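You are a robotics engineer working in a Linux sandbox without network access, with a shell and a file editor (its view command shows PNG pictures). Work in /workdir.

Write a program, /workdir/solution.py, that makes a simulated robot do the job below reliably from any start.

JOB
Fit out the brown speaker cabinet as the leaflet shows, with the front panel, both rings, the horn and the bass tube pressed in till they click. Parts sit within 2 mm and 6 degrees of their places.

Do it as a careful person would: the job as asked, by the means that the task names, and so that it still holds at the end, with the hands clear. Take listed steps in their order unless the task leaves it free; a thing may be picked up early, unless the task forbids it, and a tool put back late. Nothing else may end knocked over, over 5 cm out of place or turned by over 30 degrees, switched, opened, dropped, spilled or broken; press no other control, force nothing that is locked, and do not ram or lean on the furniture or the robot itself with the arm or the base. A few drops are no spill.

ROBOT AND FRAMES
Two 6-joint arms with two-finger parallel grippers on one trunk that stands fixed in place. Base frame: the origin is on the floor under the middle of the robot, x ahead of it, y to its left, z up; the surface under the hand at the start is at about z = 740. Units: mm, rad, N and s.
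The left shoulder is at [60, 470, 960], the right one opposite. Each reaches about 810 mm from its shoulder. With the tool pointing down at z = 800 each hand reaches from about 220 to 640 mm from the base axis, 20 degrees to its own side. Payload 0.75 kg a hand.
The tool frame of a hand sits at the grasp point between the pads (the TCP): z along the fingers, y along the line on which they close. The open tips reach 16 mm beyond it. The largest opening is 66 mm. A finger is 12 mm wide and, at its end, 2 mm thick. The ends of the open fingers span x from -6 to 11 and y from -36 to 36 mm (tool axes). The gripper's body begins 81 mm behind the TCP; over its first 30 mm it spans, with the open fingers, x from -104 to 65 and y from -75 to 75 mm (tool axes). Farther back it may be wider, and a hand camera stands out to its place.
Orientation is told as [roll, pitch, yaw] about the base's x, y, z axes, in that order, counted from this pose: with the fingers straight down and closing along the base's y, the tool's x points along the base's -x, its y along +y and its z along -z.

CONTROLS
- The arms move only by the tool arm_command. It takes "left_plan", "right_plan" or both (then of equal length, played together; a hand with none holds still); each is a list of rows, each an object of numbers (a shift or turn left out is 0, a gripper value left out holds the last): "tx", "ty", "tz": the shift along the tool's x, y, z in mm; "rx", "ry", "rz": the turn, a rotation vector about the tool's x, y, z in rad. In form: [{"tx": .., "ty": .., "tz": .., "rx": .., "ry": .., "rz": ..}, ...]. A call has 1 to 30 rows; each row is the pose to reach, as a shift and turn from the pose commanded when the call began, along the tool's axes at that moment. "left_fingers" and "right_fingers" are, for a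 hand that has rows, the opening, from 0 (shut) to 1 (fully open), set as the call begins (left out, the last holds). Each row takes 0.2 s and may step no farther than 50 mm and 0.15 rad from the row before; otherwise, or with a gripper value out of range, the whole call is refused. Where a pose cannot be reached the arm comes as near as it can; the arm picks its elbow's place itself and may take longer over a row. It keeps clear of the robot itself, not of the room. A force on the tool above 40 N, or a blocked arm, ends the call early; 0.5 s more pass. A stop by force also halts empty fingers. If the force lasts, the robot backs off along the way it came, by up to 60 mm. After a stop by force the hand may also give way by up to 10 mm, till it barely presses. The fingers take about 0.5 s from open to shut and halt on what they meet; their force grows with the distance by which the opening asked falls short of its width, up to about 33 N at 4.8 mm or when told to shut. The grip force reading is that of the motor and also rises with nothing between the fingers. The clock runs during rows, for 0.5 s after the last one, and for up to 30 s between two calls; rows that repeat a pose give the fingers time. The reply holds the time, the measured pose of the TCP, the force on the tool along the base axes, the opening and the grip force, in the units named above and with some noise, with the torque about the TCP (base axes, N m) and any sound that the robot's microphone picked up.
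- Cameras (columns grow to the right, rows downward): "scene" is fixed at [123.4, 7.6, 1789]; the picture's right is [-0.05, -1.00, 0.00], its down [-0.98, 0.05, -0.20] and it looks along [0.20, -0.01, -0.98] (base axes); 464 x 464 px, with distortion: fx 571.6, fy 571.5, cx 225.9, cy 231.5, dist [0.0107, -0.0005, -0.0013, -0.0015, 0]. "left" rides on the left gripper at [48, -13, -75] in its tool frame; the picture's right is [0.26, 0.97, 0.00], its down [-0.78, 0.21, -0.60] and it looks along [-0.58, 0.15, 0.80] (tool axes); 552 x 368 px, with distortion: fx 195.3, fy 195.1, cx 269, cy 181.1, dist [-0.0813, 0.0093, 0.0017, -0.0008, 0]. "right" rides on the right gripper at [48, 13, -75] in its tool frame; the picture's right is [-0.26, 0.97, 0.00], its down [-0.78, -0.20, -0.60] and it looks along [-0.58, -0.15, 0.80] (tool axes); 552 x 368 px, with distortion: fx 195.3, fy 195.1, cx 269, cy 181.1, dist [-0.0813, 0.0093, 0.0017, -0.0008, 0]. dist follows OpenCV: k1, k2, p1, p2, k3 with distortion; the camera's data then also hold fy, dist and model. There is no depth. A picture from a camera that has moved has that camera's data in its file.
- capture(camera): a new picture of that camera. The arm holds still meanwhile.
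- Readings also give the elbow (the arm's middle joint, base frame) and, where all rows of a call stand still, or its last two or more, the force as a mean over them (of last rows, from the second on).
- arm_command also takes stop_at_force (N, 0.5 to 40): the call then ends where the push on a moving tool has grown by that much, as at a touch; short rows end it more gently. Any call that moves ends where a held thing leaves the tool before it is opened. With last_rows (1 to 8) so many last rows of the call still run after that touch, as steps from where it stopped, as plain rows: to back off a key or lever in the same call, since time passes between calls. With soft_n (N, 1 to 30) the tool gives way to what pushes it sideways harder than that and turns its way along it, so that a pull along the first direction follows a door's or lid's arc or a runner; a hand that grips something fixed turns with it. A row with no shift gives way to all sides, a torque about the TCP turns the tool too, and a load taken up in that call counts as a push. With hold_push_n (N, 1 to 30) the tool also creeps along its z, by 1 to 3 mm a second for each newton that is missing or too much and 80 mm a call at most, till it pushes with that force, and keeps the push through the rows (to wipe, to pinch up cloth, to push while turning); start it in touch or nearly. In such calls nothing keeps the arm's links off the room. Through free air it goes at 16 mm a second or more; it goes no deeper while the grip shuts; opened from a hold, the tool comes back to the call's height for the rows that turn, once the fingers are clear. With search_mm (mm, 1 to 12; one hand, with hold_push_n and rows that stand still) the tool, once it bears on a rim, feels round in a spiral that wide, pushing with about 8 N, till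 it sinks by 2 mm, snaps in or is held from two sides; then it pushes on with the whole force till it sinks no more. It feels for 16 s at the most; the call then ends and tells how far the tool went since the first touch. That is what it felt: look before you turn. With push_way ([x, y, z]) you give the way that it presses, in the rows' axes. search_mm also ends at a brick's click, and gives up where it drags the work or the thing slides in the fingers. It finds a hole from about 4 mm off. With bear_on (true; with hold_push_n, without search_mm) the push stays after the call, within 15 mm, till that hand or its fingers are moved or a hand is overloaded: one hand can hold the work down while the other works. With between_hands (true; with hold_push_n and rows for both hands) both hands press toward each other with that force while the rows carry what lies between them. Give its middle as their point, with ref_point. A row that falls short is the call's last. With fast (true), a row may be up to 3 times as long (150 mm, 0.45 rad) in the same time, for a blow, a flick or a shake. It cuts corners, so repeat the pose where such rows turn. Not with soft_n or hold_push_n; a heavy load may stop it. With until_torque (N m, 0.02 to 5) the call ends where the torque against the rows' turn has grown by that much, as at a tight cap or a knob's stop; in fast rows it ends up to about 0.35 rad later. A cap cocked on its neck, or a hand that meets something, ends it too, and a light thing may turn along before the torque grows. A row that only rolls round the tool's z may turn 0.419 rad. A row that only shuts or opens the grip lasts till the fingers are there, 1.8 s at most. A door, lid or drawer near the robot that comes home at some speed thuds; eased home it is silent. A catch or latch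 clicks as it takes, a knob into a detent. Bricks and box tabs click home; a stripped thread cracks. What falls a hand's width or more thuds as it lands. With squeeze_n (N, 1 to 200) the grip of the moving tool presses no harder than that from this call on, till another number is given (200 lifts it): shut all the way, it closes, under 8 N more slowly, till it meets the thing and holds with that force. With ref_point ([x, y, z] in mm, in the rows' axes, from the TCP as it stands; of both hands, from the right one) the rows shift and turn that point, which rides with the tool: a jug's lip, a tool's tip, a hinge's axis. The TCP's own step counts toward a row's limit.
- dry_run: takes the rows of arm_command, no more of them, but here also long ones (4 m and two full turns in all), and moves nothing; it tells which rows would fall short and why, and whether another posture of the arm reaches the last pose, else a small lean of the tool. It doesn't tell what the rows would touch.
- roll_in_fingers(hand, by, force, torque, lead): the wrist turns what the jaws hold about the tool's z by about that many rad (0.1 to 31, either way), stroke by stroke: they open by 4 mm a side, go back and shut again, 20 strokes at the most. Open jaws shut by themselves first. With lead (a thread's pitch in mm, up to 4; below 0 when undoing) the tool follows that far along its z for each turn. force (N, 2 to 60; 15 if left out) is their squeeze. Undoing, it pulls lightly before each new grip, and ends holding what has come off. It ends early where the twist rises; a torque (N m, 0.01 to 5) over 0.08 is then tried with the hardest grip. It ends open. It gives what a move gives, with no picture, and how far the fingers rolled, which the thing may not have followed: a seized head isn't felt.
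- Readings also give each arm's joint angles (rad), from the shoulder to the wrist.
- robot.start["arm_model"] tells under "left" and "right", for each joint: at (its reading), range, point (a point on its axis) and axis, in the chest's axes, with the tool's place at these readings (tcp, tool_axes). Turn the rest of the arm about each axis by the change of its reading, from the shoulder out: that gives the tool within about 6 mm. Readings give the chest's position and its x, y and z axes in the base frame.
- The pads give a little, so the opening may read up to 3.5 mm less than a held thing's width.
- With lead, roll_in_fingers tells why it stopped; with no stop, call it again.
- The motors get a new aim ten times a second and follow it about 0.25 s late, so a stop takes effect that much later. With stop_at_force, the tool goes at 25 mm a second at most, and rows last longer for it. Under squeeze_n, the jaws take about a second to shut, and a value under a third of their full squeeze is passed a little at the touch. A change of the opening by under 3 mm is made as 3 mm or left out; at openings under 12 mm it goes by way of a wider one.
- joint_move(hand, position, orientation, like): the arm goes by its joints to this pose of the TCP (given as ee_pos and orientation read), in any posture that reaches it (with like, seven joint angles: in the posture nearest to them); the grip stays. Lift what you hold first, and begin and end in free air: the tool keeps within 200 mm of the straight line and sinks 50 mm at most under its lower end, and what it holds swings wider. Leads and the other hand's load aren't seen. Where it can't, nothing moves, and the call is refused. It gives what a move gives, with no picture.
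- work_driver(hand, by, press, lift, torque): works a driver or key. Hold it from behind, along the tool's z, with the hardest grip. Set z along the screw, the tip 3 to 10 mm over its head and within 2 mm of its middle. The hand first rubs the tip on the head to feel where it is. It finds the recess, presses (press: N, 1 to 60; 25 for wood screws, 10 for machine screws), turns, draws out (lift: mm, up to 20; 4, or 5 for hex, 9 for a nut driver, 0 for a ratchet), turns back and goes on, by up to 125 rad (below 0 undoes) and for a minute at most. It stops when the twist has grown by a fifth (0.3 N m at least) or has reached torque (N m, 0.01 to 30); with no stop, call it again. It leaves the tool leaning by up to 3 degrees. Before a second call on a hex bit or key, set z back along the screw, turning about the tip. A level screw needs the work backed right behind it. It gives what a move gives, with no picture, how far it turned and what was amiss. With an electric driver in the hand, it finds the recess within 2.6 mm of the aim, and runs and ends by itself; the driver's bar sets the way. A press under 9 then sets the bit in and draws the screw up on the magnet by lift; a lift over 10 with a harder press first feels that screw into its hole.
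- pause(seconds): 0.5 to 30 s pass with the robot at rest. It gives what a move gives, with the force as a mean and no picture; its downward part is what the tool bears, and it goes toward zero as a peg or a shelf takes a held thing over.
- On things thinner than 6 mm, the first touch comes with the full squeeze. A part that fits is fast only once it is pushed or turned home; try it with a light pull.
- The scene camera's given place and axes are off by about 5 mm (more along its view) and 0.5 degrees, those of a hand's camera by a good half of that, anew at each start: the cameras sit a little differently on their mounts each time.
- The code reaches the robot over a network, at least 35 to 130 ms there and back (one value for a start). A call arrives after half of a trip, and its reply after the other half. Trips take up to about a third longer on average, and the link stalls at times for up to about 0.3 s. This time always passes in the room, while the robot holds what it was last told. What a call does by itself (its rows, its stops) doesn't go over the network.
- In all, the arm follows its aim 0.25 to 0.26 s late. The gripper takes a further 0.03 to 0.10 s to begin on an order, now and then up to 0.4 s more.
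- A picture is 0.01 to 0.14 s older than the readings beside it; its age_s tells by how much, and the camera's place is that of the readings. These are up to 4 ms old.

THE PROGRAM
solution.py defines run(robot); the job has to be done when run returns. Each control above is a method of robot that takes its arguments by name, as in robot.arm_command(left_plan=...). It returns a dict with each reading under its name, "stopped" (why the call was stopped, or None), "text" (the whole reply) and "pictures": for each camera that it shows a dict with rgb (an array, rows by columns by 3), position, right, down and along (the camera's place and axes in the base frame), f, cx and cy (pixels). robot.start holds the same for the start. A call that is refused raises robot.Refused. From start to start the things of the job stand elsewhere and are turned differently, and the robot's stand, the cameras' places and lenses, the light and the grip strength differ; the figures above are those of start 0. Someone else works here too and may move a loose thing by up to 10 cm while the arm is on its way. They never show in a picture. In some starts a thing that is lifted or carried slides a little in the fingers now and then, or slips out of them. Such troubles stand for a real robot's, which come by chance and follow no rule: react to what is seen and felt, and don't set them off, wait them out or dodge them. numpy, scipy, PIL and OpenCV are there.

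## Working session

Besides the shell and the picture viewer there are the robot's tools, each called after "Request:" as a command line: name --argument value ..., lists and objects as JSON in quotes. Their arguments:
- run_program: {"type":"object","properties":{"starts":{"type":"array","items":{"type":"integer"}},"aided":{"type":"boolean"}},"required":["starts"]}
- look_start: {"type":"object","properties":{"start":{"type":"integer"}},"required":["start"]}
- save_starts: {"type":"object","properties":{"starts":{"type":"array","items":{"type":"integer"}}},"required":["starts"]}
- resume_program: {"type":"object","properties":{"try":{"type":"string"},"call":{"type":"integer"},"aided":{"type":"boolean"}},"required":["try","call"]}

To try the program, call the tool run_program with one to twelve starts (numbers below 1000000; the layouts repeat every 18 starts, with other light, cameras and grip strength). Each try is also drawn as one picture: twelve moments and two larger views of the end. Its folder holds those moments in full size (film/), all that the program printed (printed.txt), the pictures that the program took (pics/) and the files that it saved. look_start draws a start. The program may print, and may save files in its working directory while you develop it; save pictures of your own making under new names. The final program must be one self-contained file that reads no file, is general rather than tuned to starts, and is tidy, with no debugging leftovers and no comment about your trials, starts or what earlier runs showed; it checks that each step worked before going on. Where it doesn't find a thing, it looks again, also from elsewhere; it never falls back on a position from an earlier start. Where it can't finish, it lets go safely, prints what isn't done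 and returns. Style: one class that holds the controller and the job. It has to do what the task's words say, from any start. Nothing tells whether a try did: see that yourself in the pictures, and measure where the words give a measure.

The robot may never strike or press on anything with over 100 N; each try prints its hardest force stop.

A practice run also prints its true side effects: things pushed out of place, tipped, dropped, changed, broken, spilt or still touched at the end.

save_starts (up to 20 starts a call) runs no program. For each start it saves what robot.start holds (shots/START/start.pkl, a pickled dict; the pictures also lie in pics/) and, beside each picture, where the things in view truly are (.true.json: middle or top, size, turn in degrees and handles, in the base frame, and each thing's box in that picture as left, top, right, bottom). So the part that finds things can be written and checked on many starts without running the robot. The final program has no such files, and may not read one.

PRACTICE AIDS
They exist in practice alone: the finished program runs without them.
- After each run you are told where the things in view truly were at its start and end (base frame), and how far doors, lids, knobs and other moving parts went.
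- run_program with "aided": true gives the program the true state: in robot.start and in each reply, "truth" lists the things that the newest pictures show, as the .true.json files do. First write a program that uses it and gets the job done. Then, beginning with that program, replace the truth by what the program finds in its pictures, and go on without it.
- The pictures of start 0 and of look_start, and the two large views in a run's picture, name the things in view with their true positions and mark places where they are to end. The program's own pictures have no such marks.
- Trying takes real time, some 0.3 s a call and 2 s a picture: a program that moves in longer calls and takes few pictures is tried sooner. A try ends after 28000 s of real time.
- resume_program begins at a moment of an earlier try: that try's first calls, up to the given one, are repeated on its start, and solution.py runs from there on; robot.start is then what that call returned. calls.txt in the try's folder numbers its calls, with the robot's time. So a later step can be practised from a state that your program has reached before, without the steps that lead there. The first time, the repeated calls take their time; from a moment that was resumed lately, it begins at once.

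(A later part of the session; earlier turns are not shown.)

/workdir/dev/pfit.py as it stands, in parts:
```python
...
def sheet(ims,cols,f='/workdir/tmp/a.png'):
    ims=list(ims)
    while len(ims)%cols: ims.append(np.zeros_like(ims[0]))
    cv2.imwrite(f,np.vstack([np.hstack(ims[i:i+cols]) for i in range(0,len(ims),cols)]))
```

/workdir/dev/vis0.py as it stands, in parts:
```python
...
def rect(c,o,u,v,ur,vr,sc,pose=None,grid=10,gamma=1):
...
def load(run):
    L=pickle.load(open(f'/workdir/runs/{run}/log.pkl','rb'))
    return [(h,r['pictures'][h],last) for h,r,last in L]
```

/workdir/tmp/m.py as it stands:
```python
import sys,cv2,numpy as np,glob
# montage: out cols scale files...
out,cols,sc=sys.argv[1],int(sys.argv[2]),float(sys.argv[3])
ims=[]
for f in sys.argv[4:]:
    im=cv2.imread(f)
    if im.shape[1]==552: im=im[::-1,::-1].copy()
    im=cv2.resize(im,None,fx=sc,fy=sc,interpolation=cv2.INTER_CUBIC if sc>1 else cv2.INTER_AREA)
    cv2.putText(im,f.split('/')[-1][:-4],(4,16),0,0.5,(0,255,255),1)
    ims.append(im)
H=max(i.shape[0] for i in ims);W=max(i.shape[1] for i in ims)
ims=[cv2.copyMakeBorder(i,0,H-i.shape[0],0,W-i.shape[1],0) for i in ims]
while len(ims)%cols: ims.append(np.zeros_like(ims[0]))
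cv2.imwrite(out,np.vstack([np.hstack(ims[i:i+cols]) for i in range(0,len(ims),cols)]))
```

View /workdir/tmp/a.png

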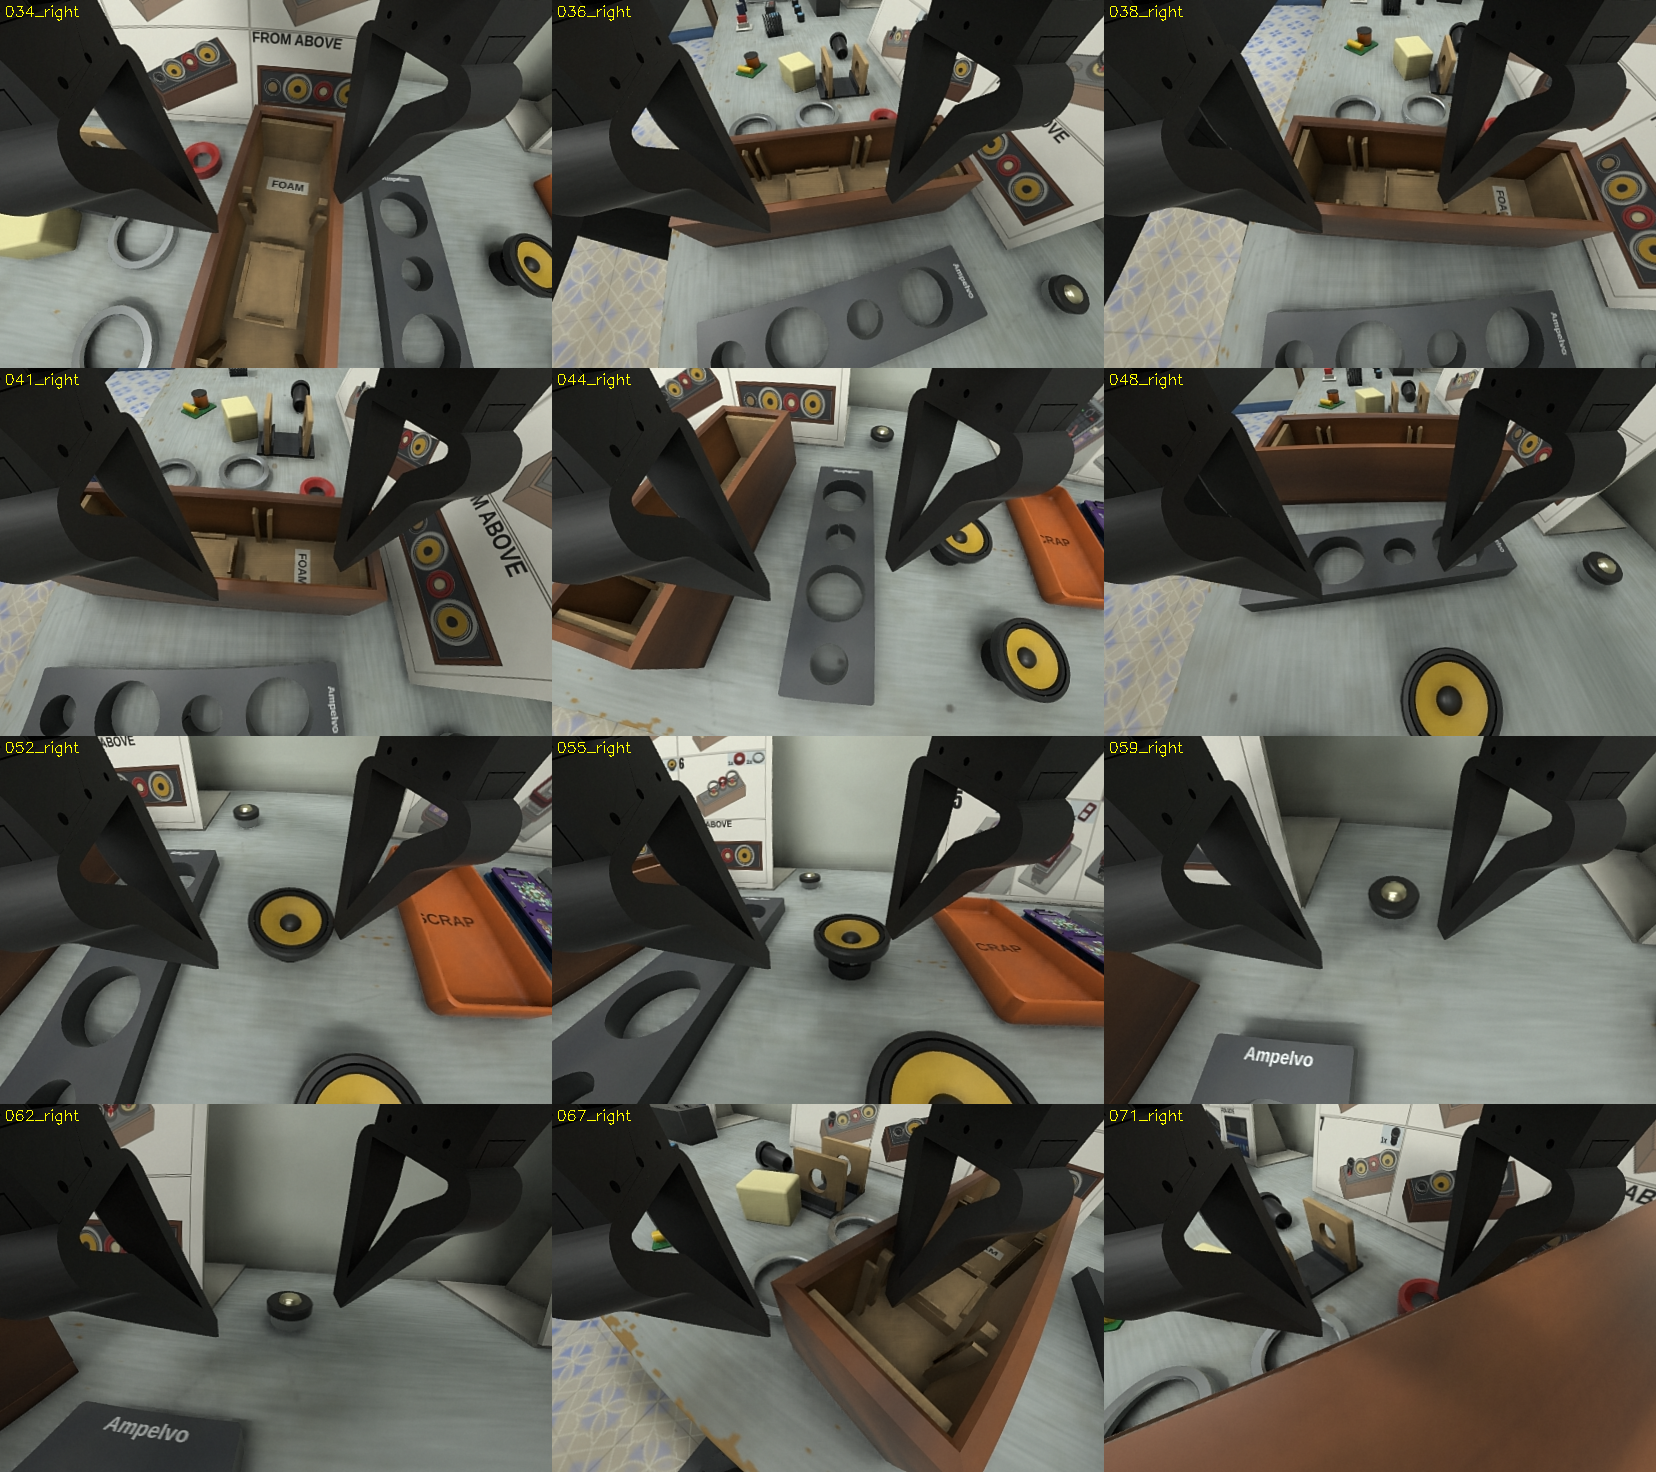

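View /workdir/tmp/b.png

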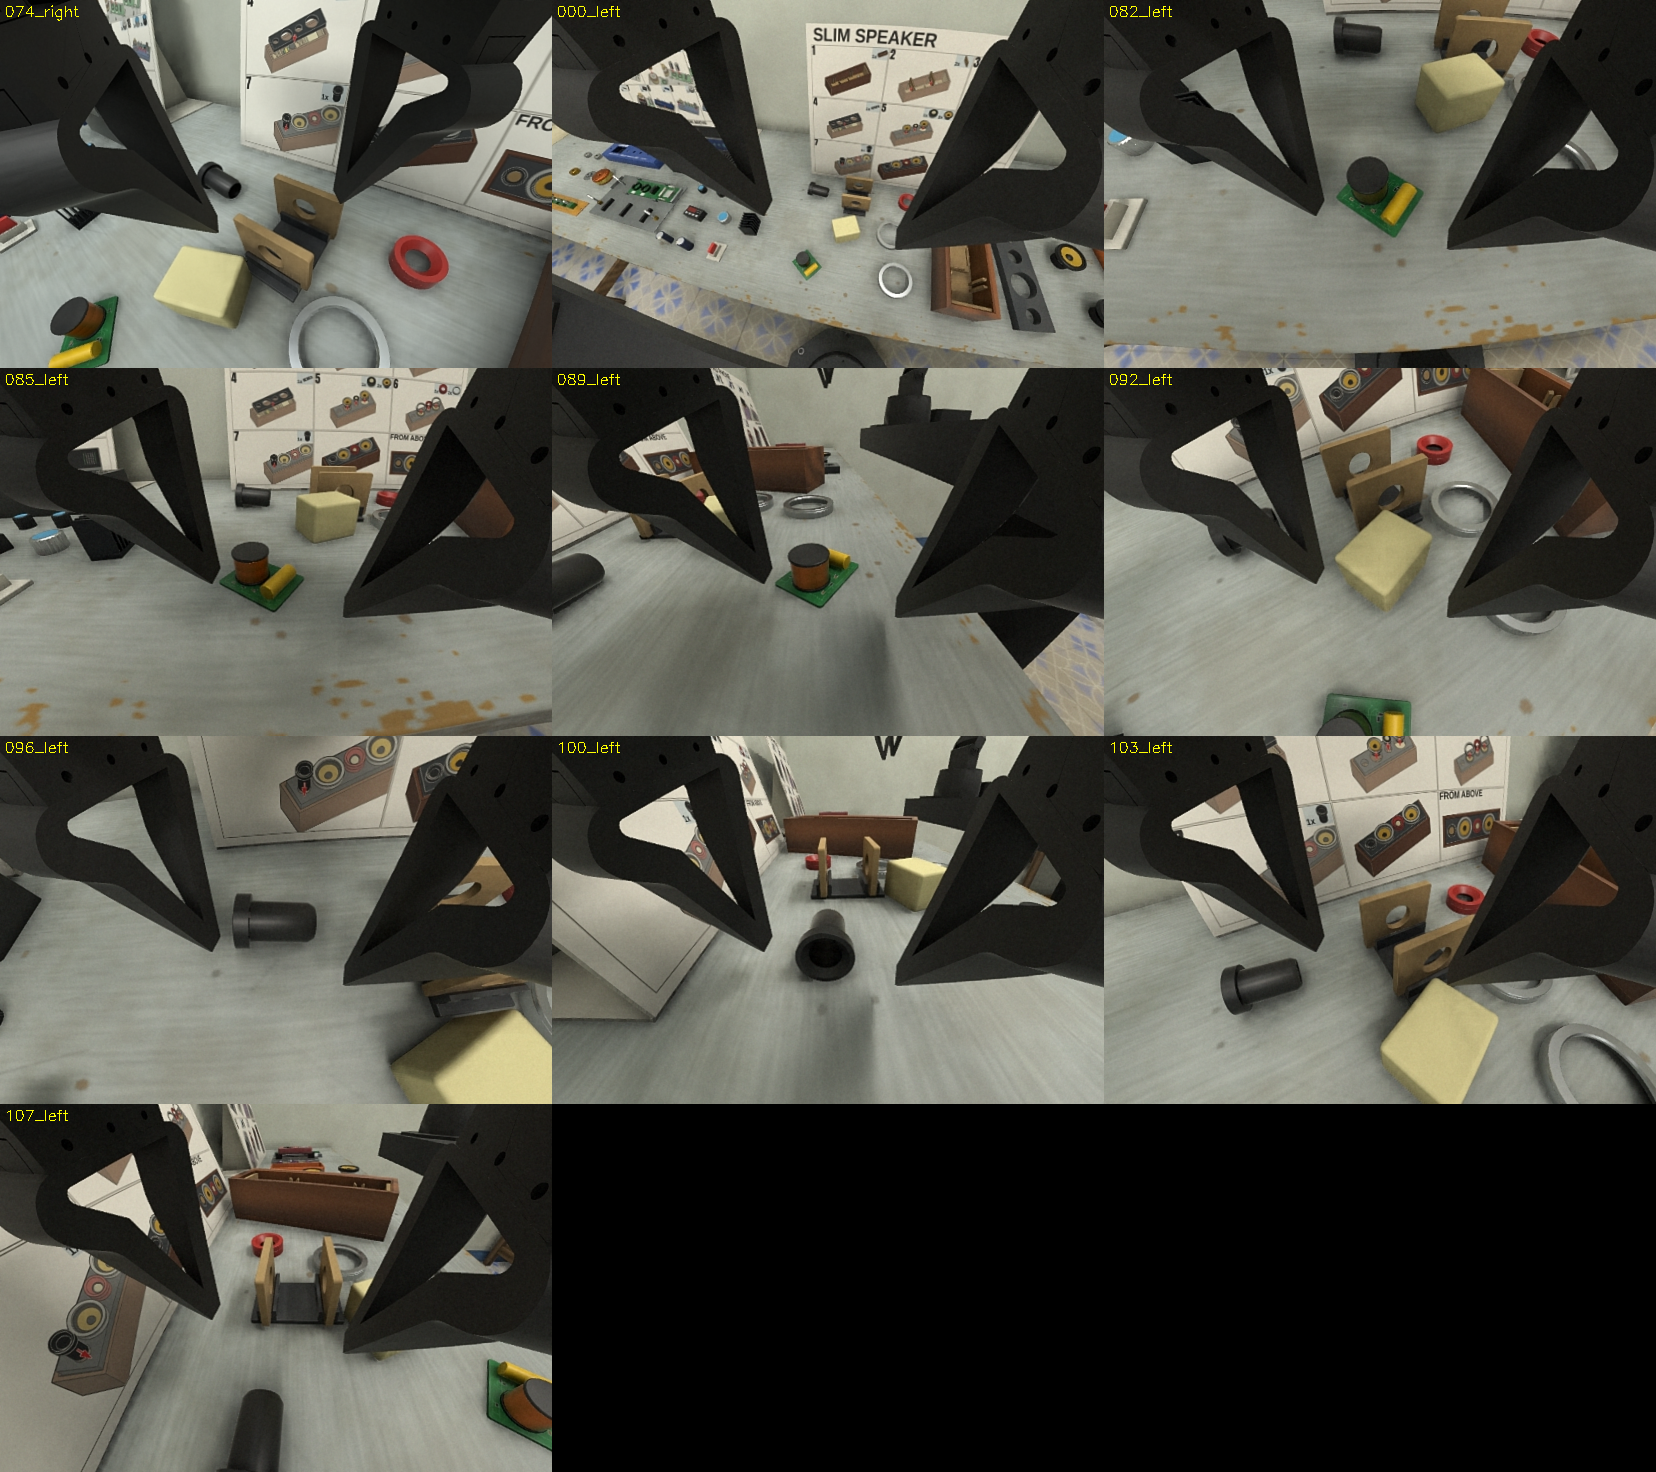

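```bash
cd /workdir; P=runs/004_start1/pics; python3 tmp/m.py tmp/a.png 3 1.1 $P/0{05,07,09,12,14,16,19,21,23}_right.png; python3 - <<'E'
import json,glob
for f in sorted(glob.glob('shots/0/pics/*.true.json')):
    d=json.load(open(f)); print(f,d.keys() if isinstance(d,dict) else len(d))
E
```

```text
shots/0/pics/000_left.true.json dict_keys(['time_s', 'things'])
shots/0/pics/000_right.true.json dict_keys(['time_s', 'things'])
shots/0/pics/000_scene.true.json dict_keys(['time_s', 'things'])
```

View /workdir/tmp/a.png

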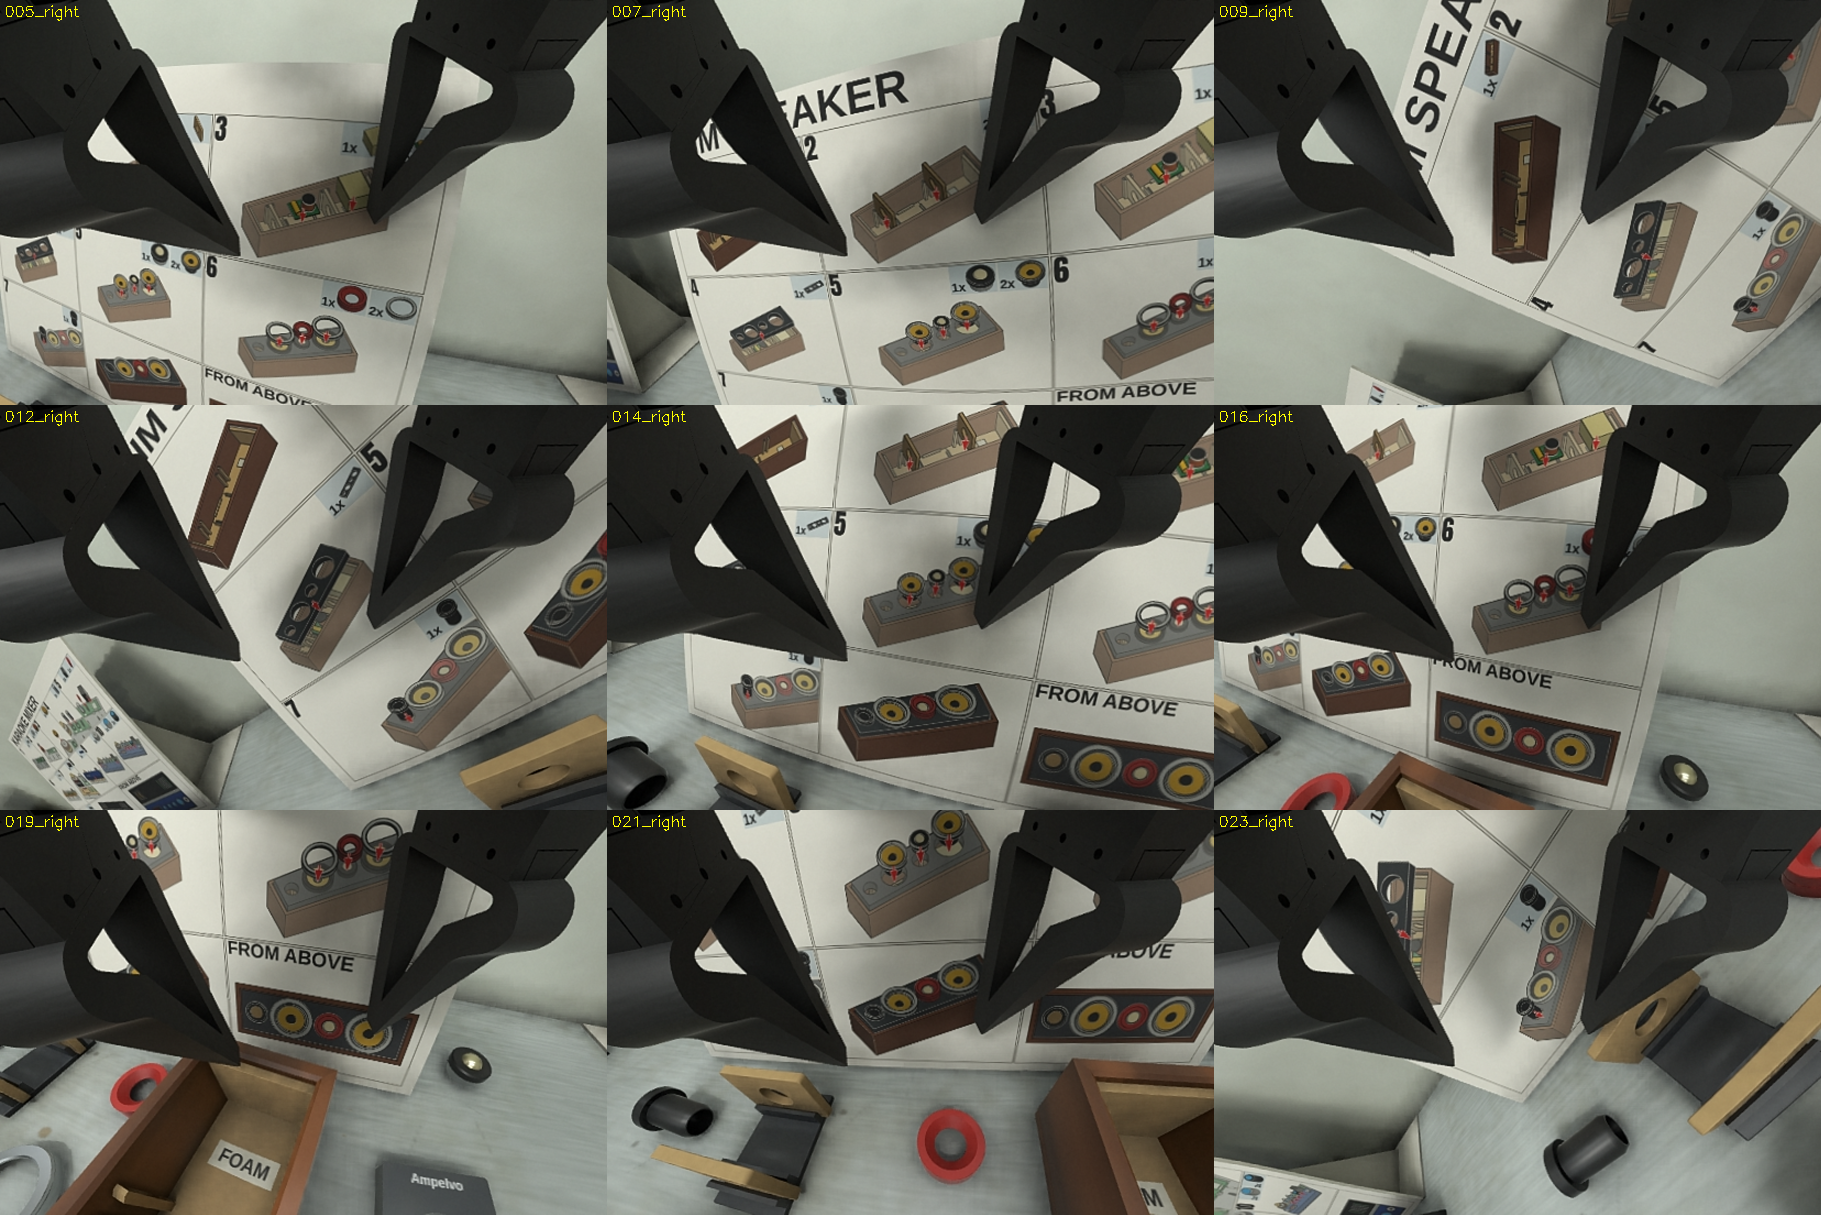

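```bash
cd /workdir; cat > tmp/lf.py <<'E'
import sys; sys.path.insert(0,'/workdir/dev')
from pfit import *
L=[x for x in load('004_start1') if x[0]!='scene']
import json
d=json.load(open('shots/1/pics/000_scene.true.json'))
for t in d['things']: print(t['name'],t['centre'],t['size'],t['yaw'])
lf=[t for t in d['things'] if 'speaker leaf' in t['name']][0]
y=np.radians(lf['yaw']); u=np.array([np.cos(y),np.sin(y),0]); n=np.array([-u[1],u[0],0]); v=-(np.cos(.40)*np.array([0,0,1])+np.sin(.40)*n)
o=np.array(lf['centre'])
ims=[rect(L[i][1],o,u,v,(50,220),(-110,10),5,grid=0,gamma=.7) for i in(0,1,5,4)]
sheet(ims,2)
E
python3 tmp/lf.py
```

```text
brown speaker cabinet [404.0, -158.0, 771.0] [76.0, 232.0, 62.0] -94.0
green crossover board [326.0, 110.0, 751.0] [36.0, 46.0, 22.0] -36.0
foam block [403.0, 51.0, 758.0] [48.0, 38.0, 36.0] -66.0
cabinet brace [461.0, 40.0, 768.0] [59.0, 6.0, 47.0] -90.0
cabinet brace [509.0, 40.0, 768.0] [59.0, 6.0, 47.0] -90.0
woofer [320.0, -409.0, 756.0] [52.0, 52.0, 31.0] 57.0
woofer [414.0, -375.0, 756.0] [52.0, 52.0, 31.0] 90.0
tweeter [582.0, -308.0, 752.0] [32.0, 32.0, 23.0] -97.0
grey front panel [390.0, -273.0, 748.0] [59.0, 215.0, 16.0] -87.0
silver trim ring [329.0, -50.0, 745.0] [59.0, 57.0, 10.0] -95.0
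silver trim ring [414.0, -40.0, 745.0] [59.0, 57.0, 10.0] -84.0
red tweeter horn [497.0, -71.0, 747.0] [39.0, 39.0, 14.0] -87.0
black bass tube [488.0, 127.0, 754.0] [32.0, 30.0, 44.0] 176.0
speaker leaflet [604.0, -49.0, 887.0] [420.0, 126.0, 293.0] -90.0
orange scrap tray [445.0, -500.0, 751.0] [75.0, 150.0, 22.0] -90.0
brace stand [485.0, 40.0, 748.0] [48.0, 76.0, 16.0] -90.0
```

View /workdir/tmp/a.png

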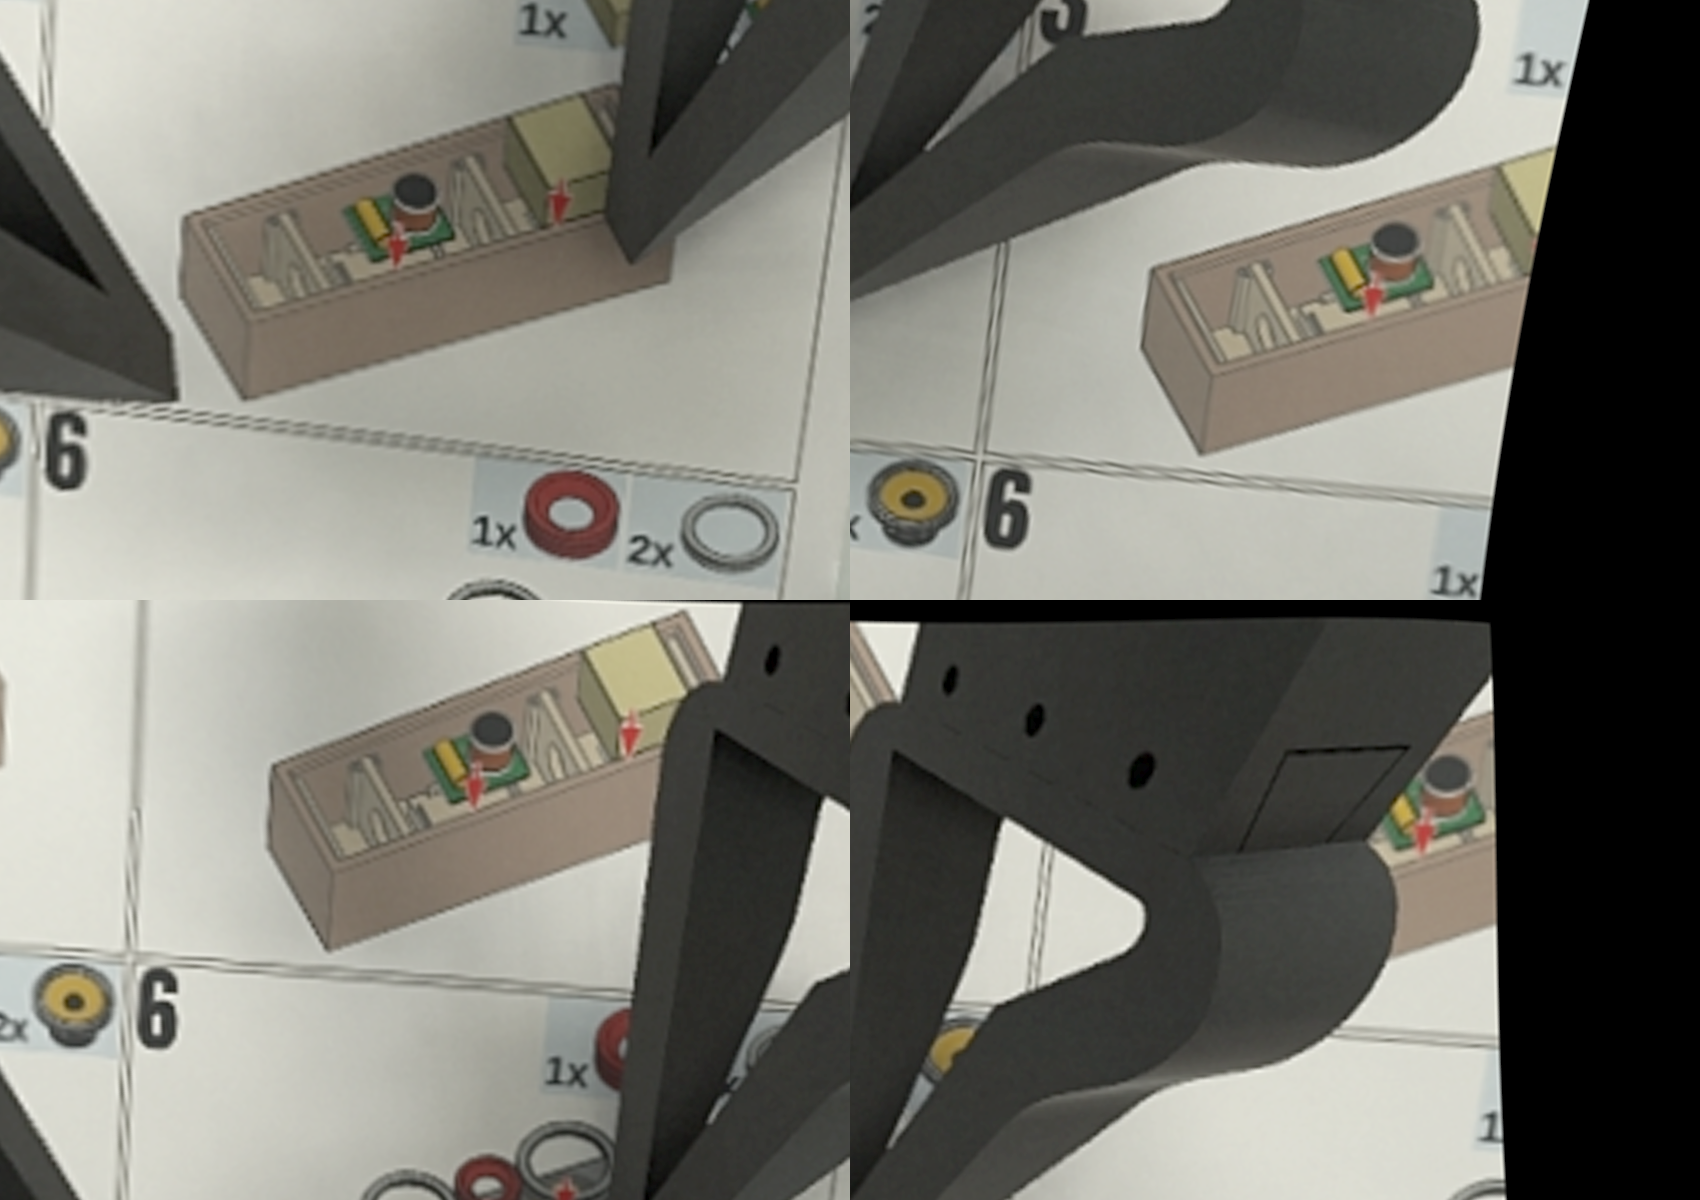

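```bash
cd /workdir; python3 - <<'E'
import json,numpy as np
for s in range(18):
    T={}
    for c in('scene','left','right'):
        for t in json.load(open(f'shots/{s}/pics/000_{c}.true.json'))['things']: T[(t['name'],tuple(t['centre']))]=t
    job=('cabinet','crossover','foam','woofer','tweeter','panel','trim ring','tube','brace stand','speaker leaf')
    g=lambda n:[t for t in T.values() if n in t['name']]
    c=g('speaker cab')[0]; l=g('speaker leaf')
    P=np.array([t['centre'] for t in T.values() if any(j in t['name'] for j in job[:-1])])
    print(s,'cab',c['centre'][:2],c['yaw']+90,'leaf',l and (l[0]['centre'][:2],l[0]['yaw']+90),'parts x',P[:,0].min(),P[:,0].max(),'y',P[:,1].min(),P[:,1].max(),len(P))
    print('     ',[(t['name'],t['centre'][:2],t['size']) for t in T.values() if not any(j in t['name'] for j in job)])
E
python3 tmp/m.py tmp/a.png 4 0.95 shots/{0,1,2,3,4,5,6,7,8,9,10,11}/pics/000_scene.png
```

```text
0 cab [386.0, 9.0] 6.0 leaf ([620.0, 26.0], -3.0) parts x 288.0 556.0 y -343.0 309.0 14
      [('black heat sink', [375.0, 395.0], [26.0, 34.0, 36.0])]
1 cab [404.0, -158.0] -4.0 leaf ([604.0, -49.0], 0.0) parts x 320.0 582.0 y -409.0 127.0 14
      [('orange scrap tray', [445.0, -500.0], [75.0, 150.0, 22.0])]
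2 cab [401.0, -48.0] -1.0 leaf ([622.0, -64.0], -3.0) parts x 281.0 506.0 y -343.0 276.0 14
      [('orange scrap tray', [445.0, -400.0], [75.0, 150.0, 22.0])]
3 cab [427.0, -9.0] -1.0 leaf ([631.0, 30.0], 0.0) parts x 289.0 532.0 y -265.0 267.0 14
      [('orange scrap tray', [445.0, -350.0], [75.0, 150.0, 22.0])]
4 cab [408.0, -143.0] -3.0 leaf [] parts x 293.0 535.0 y -419.0 155.0 14
      [('black heat sink', [375.0, 245.0], [26.0, 34.0, 36.0]), ('red fuse', [310.0, 295.0], [6.0, 19.0, 20.0])]
5 cab [520.0, -61.0] -5.0 leaf [] parts x 395.0 607.0 y -297.0 274.0 13
      [('black heat sink', [475.0, 345.0], [26.0, 34.0, 36.0]), ('red fuse', [410.0, 395.0], [6.0, 19.0, 20.0]), ('orange scrap tray', [545.0, -400.0], [75.0, 150.0, 22.0])]
6 cab [495.0, -159.0] -2.0 leaf [] parts x 392.0 606.0 y -367.0 184.0 13
      [('orange scrap tray', [545.0, -500.0], [75.0, 150.0, 22.0]), ('black heat sink', [475.0, 245.0], [26.0, 34.0, 36.0]), ('red fuse', [410.0, 295.0], [6.0, 19.0, 20.0])]
7 cab [457.0, -40.0] 4.0 leaf ([673.0, 33.0], 3.0) parts x 323.0 653.0 y -303.0 219.0 13
      [('orange scrap tray', [495.0, -400.0], [75.0, 150.0, 22.0]), ('corroded phone board', [506.0, -490.0], [43.0, 110.0, 5.0])]
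8 cab [438.0, -157.0] 2.0 leaf ([665.0, -122.0], 1.0) parts x 355.0 619.0 y -433.0 225.0 13
      [('black heat sink', [425.0, 245.0], [26.0, 34.0, 36.0]), ('red fuse', [360.0, 295.0], [6.0, 19.0, 20.0])]
9 cab [471.0, -146.0] -3.0 leaf [] parts x 354.0 569.0 y -401.0 181.0 13
      [('black heat sink', [425.0, 245.0], [26.0, 34.0, 36.0]), ('red fuse', [360.0, 295.0], [6.0, 19.0, 20.0]), ('fuse stand', [360.0, 295.0], [30.0, 36.0, 13.0])]
10 cab [421.0, -96.0] 8.0 leaf ([631.0, -70.0], 0.0) parts x 291.0 622.0 y -360.0 265.0 14
      [('black heat sink', [375.0, 295.0], [26.0, 34.0, 36.0])]
11 cab [438.0, -215.0] -2.0 leaf [] parts x 343.0 655.0 y -466.0 163.0 14
      [('black heat sink', [425.0, 195.0], [26.0, 34.0, 36.0]), ('red fuse', [360.0, 245.0], [6.0, 19.0, 20.0])]
12 cab [481.0, -108.0] 2.0 leaf [] parts x 391.0 648.0 y -357.0 191.0 13
      [('black heat sink', [475.0, 295.0], [26.0, 34.0, 36.0]), ('red fuse', [410.0, 345.0], [6.0, 19.0, 20.0]), ('fuse stand', [410.0, 345.0], [30.0, 36.0, 13.0])]
13 cab [455.0, -50.0] 0.0 leaf ([651.0, -91.0], 0.0) parts x 300.0 559.0 y -293.0 223.0 14
      [('black heat sink', [425.0, 345.0], [26.0, 34.0, 36.0])]
14 cab [409.0, -88.0] -3.0 leaf ([636.0, -109.0], 0.0) parts x 287.0 531.0 y -369.0 232.0 14
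      [('black heat sink', [375.0, 295.0], [26.0, 34.0, 36.0])]
15 cab [392.0, -105.0] -2.0 leaf ([616.0, -99.0], 4.0) parts x 295.0 578.0 y -380.0 185.0 14
      [('orange scrap tray', [445.0, -450.0], [75.0, 150.0, 22.0])]
16 cab [479.0, -50.0] 4.0 leaf [] parts x 353.0 642.0 y -336.0 266.0 14
      [('black heat sink', [425.0, 345.0], [26.0, 34.0, 36.0]), ('red fuse', [360.0, 395.0], [6.0, 19.0, 20.0])]
17 cab [378.0, -92.0] 5.0 leaf [] parts x 296.0 522.0 y -332.0 211.0 14
      [('black heat sink', [375.0, 295.0], [26.0, 34.0, 36.0]), ('red fuse', [310.0, 345.0], [6.0, 19.0, 20.0])]
```

View /workdir/tmp/a.png

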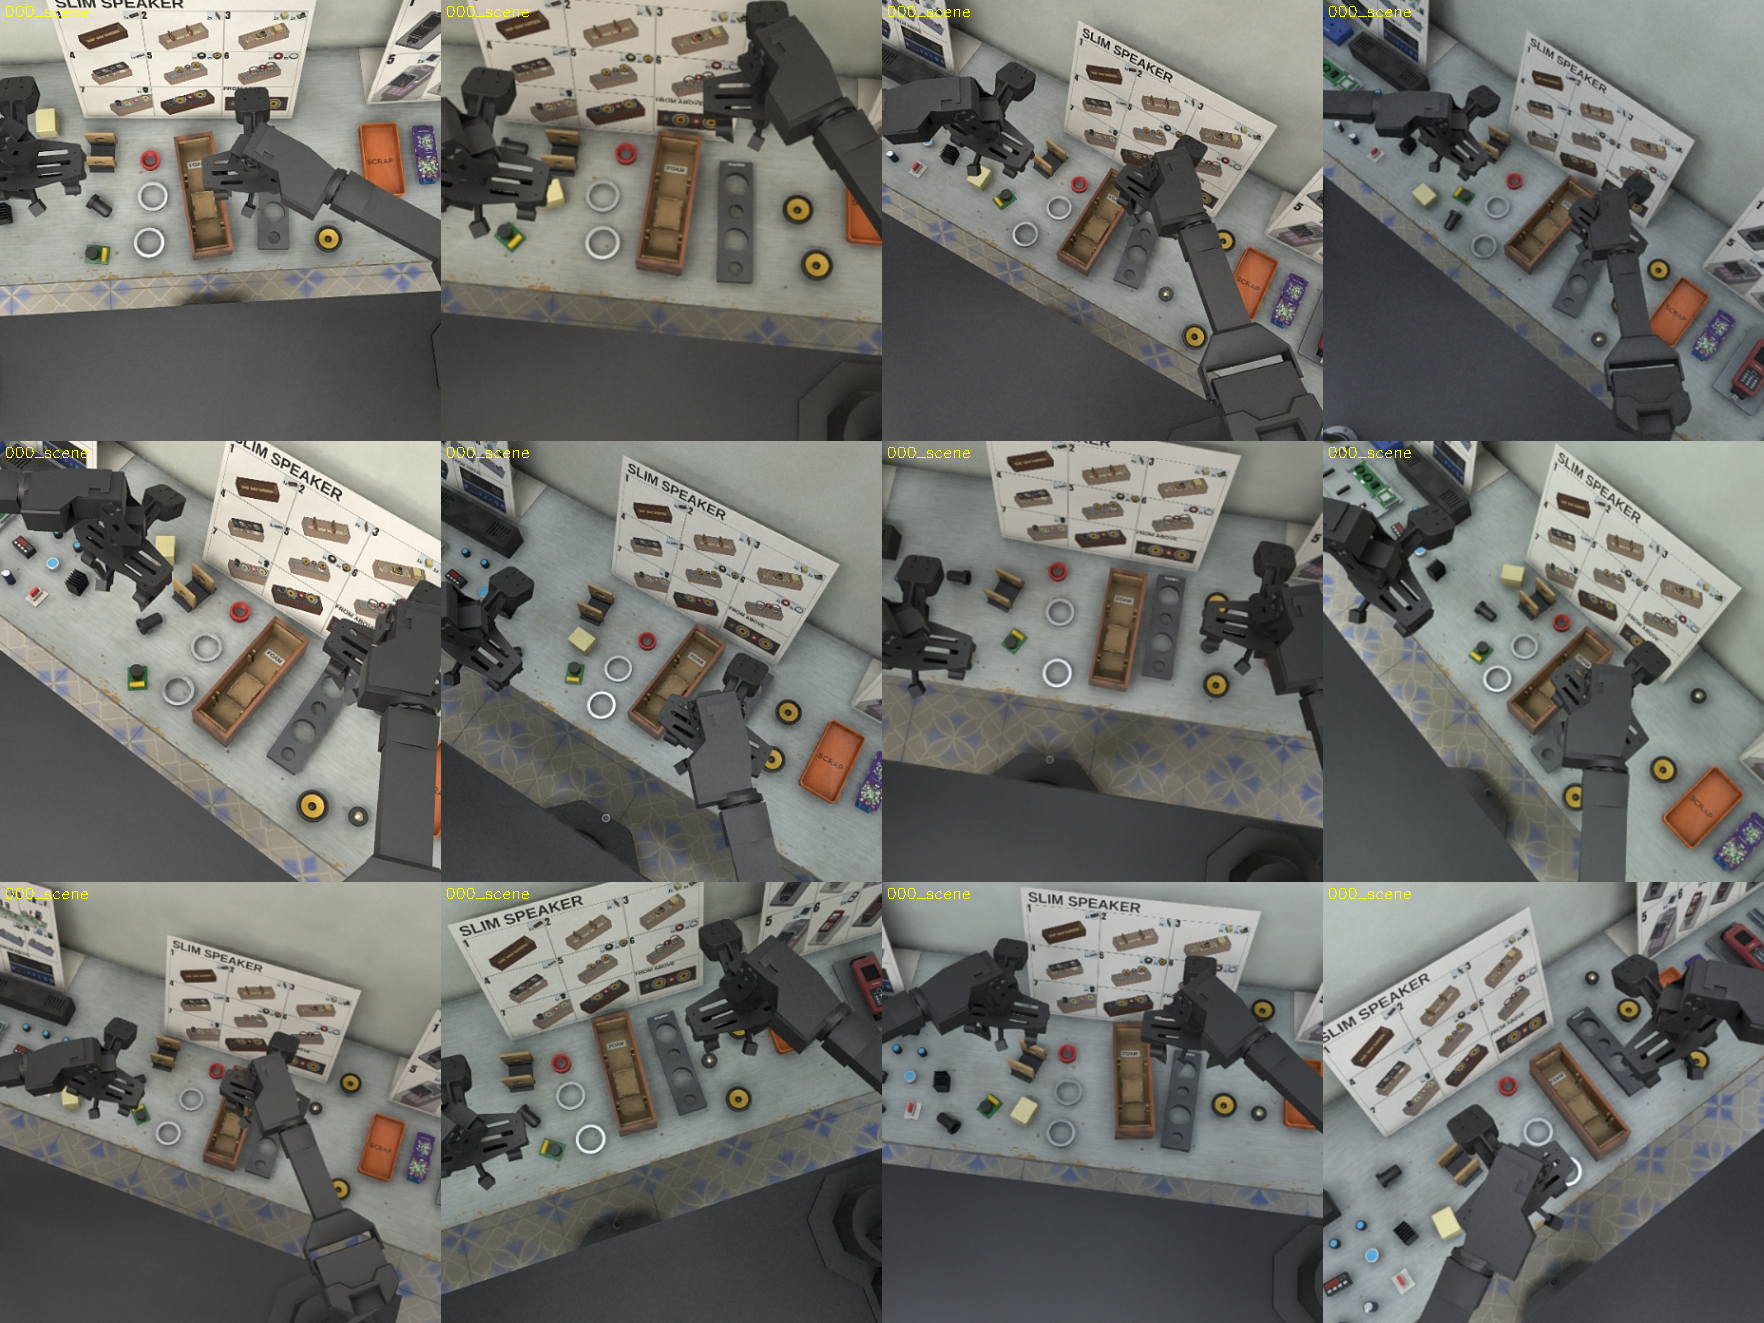

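```bash
cd /workdir; cat tmp/s2.py; cat dev/sfm.py; cat > tmp/f1.py <<'E'
import sys; sys.path.insert(0,'/workdir/dev')
from pfit import *
L=[x for x in load('006_start10') if x[0]!='scene']
ims=[]
for i in (0,2,5,7):
    h,c,last=L[i]; print(h,last[h+'_width'],c['position'],c['right'],last[h+'_ee_pos'],last[h+'_orientation'])
    im=(255*(c['rgb'][:,:,::-1]/255.)**.45).astype(np.uint8)
    ims.append(cv2.resize(im,None,fx=1.7,fy=1.7,interpolation=cv2.INTER_CUBIC))
sheet(ims,2)
E
python3 tmp/f1.py
```

```text
import sys; sys.path.insert(0,'/workdir/dev')
from sfm import *
from scipy.optimize import least_squares
L=[x for x in load('006_start10') if x[0]!='scene']
L=L[10:46]+L[57:]
P,X,cnt=pickle.load(open('tmp/sfm10.pkl','rb'))
Q=[];MT={};DIR=[]
for h,c,last in L:
    Q.append(ik(h,np.array(last[h+'_ee_pos']),RR(last[h+'_orientation']))); MT.setdefault(h,[]).append(mount(h,c,last))
print(np.abs(np.array([q-qread(l[2],l[0]) for q,l in zip(Q,L)])).max(0))
for h in MT:
    print(np.std([logm(inv(MT[h][0])@m) for m in MT[h]],0)); MT[h]=MT[h][0]@expm(np.mean([logm(inv(MT[h][0])@m) for m in MT[h]],0))
DIR=[np.sign(Q[i]-Q[i-1]) for i in range(len(Q))]
def grav(h,q):
    p,R,J=fk(h,q); s=q[1]; e=q[1]+q[2]
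    ru=300*np.sin(s)+59.55*np.cos(s); rf=300*np.sin(e); a=Rz(q[0]*(1 if h=='right' else -1))[:,0]; rt=R[:,2]@a*80
    g=np.cross(R[:,2]*80,[0,0,-1])
    return np.array([0,(2.6*ru+1.6*rf+rt)/1000,(1.6*rf+rt)/1000,g@J[3:,3]/100,g@J[3:,4]/100,0])
def model(x,use,i):
    h=L[i][0]; k=7+(h=='left')*30; y=x[k:k+30]; q=Q[i]
    dq=y[:6]+use[0]*y[12:18]*grav(h,q)+use[1]*y[18:24]*DIR[i]+use[2]*y[24:30]*(q-np.mean(Q,0))
    p,R,J=fk(h,q+dq); return T(R,p)@expm(y[6:12])@MT[h]
def world(x,p):
    M=p.copy(); c=np.array([421,-96,771.]); M[:3,3]=(M[:3,3]-c)*(1+x[6]); M=expm(x[:6])@M; M[:3,3]+=c; return M
def res(x,use):
    r=np.array([logm(inv(model(x,use,i))@world(x,P[i])) for i in range(len(L))])*[1,1,1,200,200,200]
    pr=np.r_[[5]*3,[.02]*3,.03,np.tile(np.r_[[.05]*6,[3]*3,[.005]*3,[.05]*6,[.02]*6,[.05]*6],2)]
    return np.r_[(r*np.minimum(1,cnt/60)[:,None]).ravel()/.5,x/pr]
for use in((0,0,0),(1,0,0),(1,1,0),(1,1,1)):
    r=least_squares(res,np.zeros(67),args=(use,),loss='soft_l1',f_scale=2); e=r.fun[:6*len(L)].reshape(-1,6)*.5
    print(use,'rms',e[:36].std(0),e[36:].std(0)); print(' world',r.x[:7])
    for k in(7,37):
        y=r.x[k:k+30].reshape(5,6); print('  off',np.degrees(y[0]).round(2),'mount',y[1,:3].round(1),np.degrees(y[1,3:]).round(2),'\n  sag',np.degrees(y[2]).round(2),'lash',np.degrees(y[3]).round(2),'gain',y[4])
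    if use==(1,0,0): pickle.dump([world(r.x,p) for p in P],open('tmp/poses10.pkl','wb'))
from fit0 import *
import scipy.sparse as sp
from scipy.sparse.linalg import spsolve
from scipy.sparse.csgraph import connected_components
def K(c): return np.array([[c['f'],0,c['cx']],[0,c['fy'],c['cy']],[0,0,1]])
def rays(c,uv):
    x=cv2.undistortPointsIter(np.asarray(uv,np.float64).reshape(-1,1,2),K(c),np.array(c['dist']),None,None,(3,30,1e-8))[:,0]
    return np.c_[x,np.ones(len(x))]
def fmask(h,c,last,grow=4):
    H,W=c['rgb'].shape[:2]; g=np.stack(np.meshgrid(np.arange(0,W,4),np.arange(0,H,4)),-1)
    mt=mount(h,c,last); P=ap(mt,rays(c,g.reshape(-1,2))*500); b=np.zeros(len(P),bool)
    for s in finger_solids(last[h+'_width'])+[box((-35,30),(-80,80),(-130,-70))]: b|=blocked(mt[:3,3],P,s,grow)
    return cv2.resize((~b.reshape(g.shape[:2])).astype(np.uint8)*255,(W,H),interpolation=cv2.INTER_NEAREST)
def triang(Ps,rs):
    A=np.zeros((3,3));b=np.zeros(3)
    for P,r in zip(Ps,rs):
        d=unit(P[:3,:3]@r); N=np.eye(3)-np.outer(d,d); A+=N; b+=N@P[:3,3]
    return np.linalg.solve(A+1e-9*np.eye(3),b),np.linalg.eigvalsh(A)[0]
def sfm(L):
    sift=cv2.SIFT_create(contrastThreshold=0.02,enable_precise_upscale=True); F=[]
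    for h,c,last in L:
        kp,d=sift.detectAndCompute(cv2.cvtColor(c['rgb'],cv2.COLOR_RGB2GRAY),fmask(h,c,last))
        uv=np.array([k.pt for k in kp]); keep=np.array([k.size<9 for k in kp]); d=np.sqrt(d/d.sum(1,keepdims=True))
        F.append((uv[keep],d[keep],rays(c,uv[keep])))
    P0=[T(campose(c)[1],campose(c)[0]) for h,c,last in L]; off=np.cumsum([0]+[len(f[0]) for f in F]); I=[];J=[]
    for i in range(len(L)):
        for j in range(i):
            S=F[i][1]@F[j][1].T; b=S.argmax(1); s=np.sort(S,1); ok=(S.argmax(0)[b]==np.arange(len(b)))&((1-s[:,-1])<.6*(1-s[:,-2]))
            a=np.where(ok)[0]; b=b[a]
            if len(a)<12: continue
            E,m=cv2.findEssentialMat(F[i][2][a,:2],F[j][2][b,:2],np.eye(3),cv2.USAC_MAGSAC,.999,.7/195)
            if m is None or m.sum()<12: continue
            m=m[:,0]>0; I+=list(a[m]+off[i]); J+=list(b[m]+off[j])
    n,lab=connected_components(sp.coo_matrix((np.ones(len(I)),(I,J)),shape=(off[-1],)*2),directed=False)
    img=np.repeat(np.arange(len(L)),np.diff(off)); UV=np.vstack([f[0] for f in F]); RY=np.vstack([f[2] for f in F])
    X=[];O=[]
    for t in np.where(np.bincount(lab)>=3)[0]:
        k=np.where(lab==t)[0]
        if len(set(img[k]))<len(k): continue
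        x,cond=triang([P0[i] for i in img[k]],RY[k])
        if cond<.01 or any(ap(inv(P0[i]),x)[2]<60 for i in img[k]) or np.linalg.norm(x-[400,0,800])>900: continue
        O+=[(img[q],len(X),*UV[q]) for q in k]; X.append(x)
    X=np.array(X);O=np.array(O);ci=O[:,0].astype(int);pi=O[:,1].astype(int);c=L[0][1];P=np.array(P0);m=len(O);nc=len(L)
    for it,sc in enumerate([20,20,10,10,5,5,3,2,2,1,1,1,.6,.6,.6,.6,.6,.6]):
        Pc=np.einsum('nji,nj->ni',P[ci,:3,:3],X[pi]-P[ci,:3,3]); u=projc(c,Pc); r=O[:,2:]-u
        D=np.stack([(projc(c,Pc+e*.01)-u)/.01 for e in np.eye(3)],-1)
        sk=np.stack([np.cross(Pc,e) for e in np.eye(3)],-1)
        Jc=np.concatenate([-D,D@sk],2); Jp=D@P[ci,:3,:3].transpose(0,2,1)
        w=1/(1+(r**2).sum(1)/sc**2)*(Pc[:,2]>30)
        rows=np.repeat(np.arange(2*m),9); cols=np.repeat(np.c_[ci[:,None]*6+np.arange(6),nc*6+pi[:,None]*3+np.arange(3)],2,0).ravel()
        A=sp.csr_matrix(((np.concatenate([Jc,Jp],2)*w[:,None,None]).ravel(),(rows,cols)),shape=(2*m,nc*6+len(X)*3))
        pw=np.r_[np.tile([1/20.]*3+[2]*3,nc)**2*.1,np.full(len(X)*3,1e-6)]
        pr=np.r_[np.concatenate([logm(inv(a)@b) for a,b in zip(P,P0)]),np.zeros(len(X)*3)]
        dx=spsolve((A.T@A+sp.diags(pw)).tocsc(),A.T@(r*w[:,None]).ravel()+pw*pr)
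        P=np.array([p@expm(d) for p,d in zip(P,dx[:nc*6].reshape(-1,6))]); X+=dx[nc*6:].reshape(-1,3)
    e=np.linalg.norm(r,axis=1); cnt=np.bincount(ci[e<.7],minlength=nc)
    print('pts',len(X),'obs',m,'median',np.median(e),'per image',cnt)
    return P,X,cnt
right 66.1 [ 240.2 -386.9  965.9] [0.254 0.965 0.063] [302.2, -398.4, 902.3] [0.012, -0.199, -0.005]
right 33.1 [ 239.6 -386.3  966.3] [0.253 0.965 0.067] [302.0, -397.6, 902.4] [0.016, -0.201, -0.005]
left 66.1 [ 188.3  388.2 1064.3] [-0.25   0.966 -0.068] [250.5, 400.6, 1000.5] [-0.016, -0.208, 0.002]
left 33.1 [ 187.6  388.3 1064. ] [-0.253  0.965 -0.066] [249.9, 400.7, 1000.2] [-0.014, -0.204, 0.005]
```

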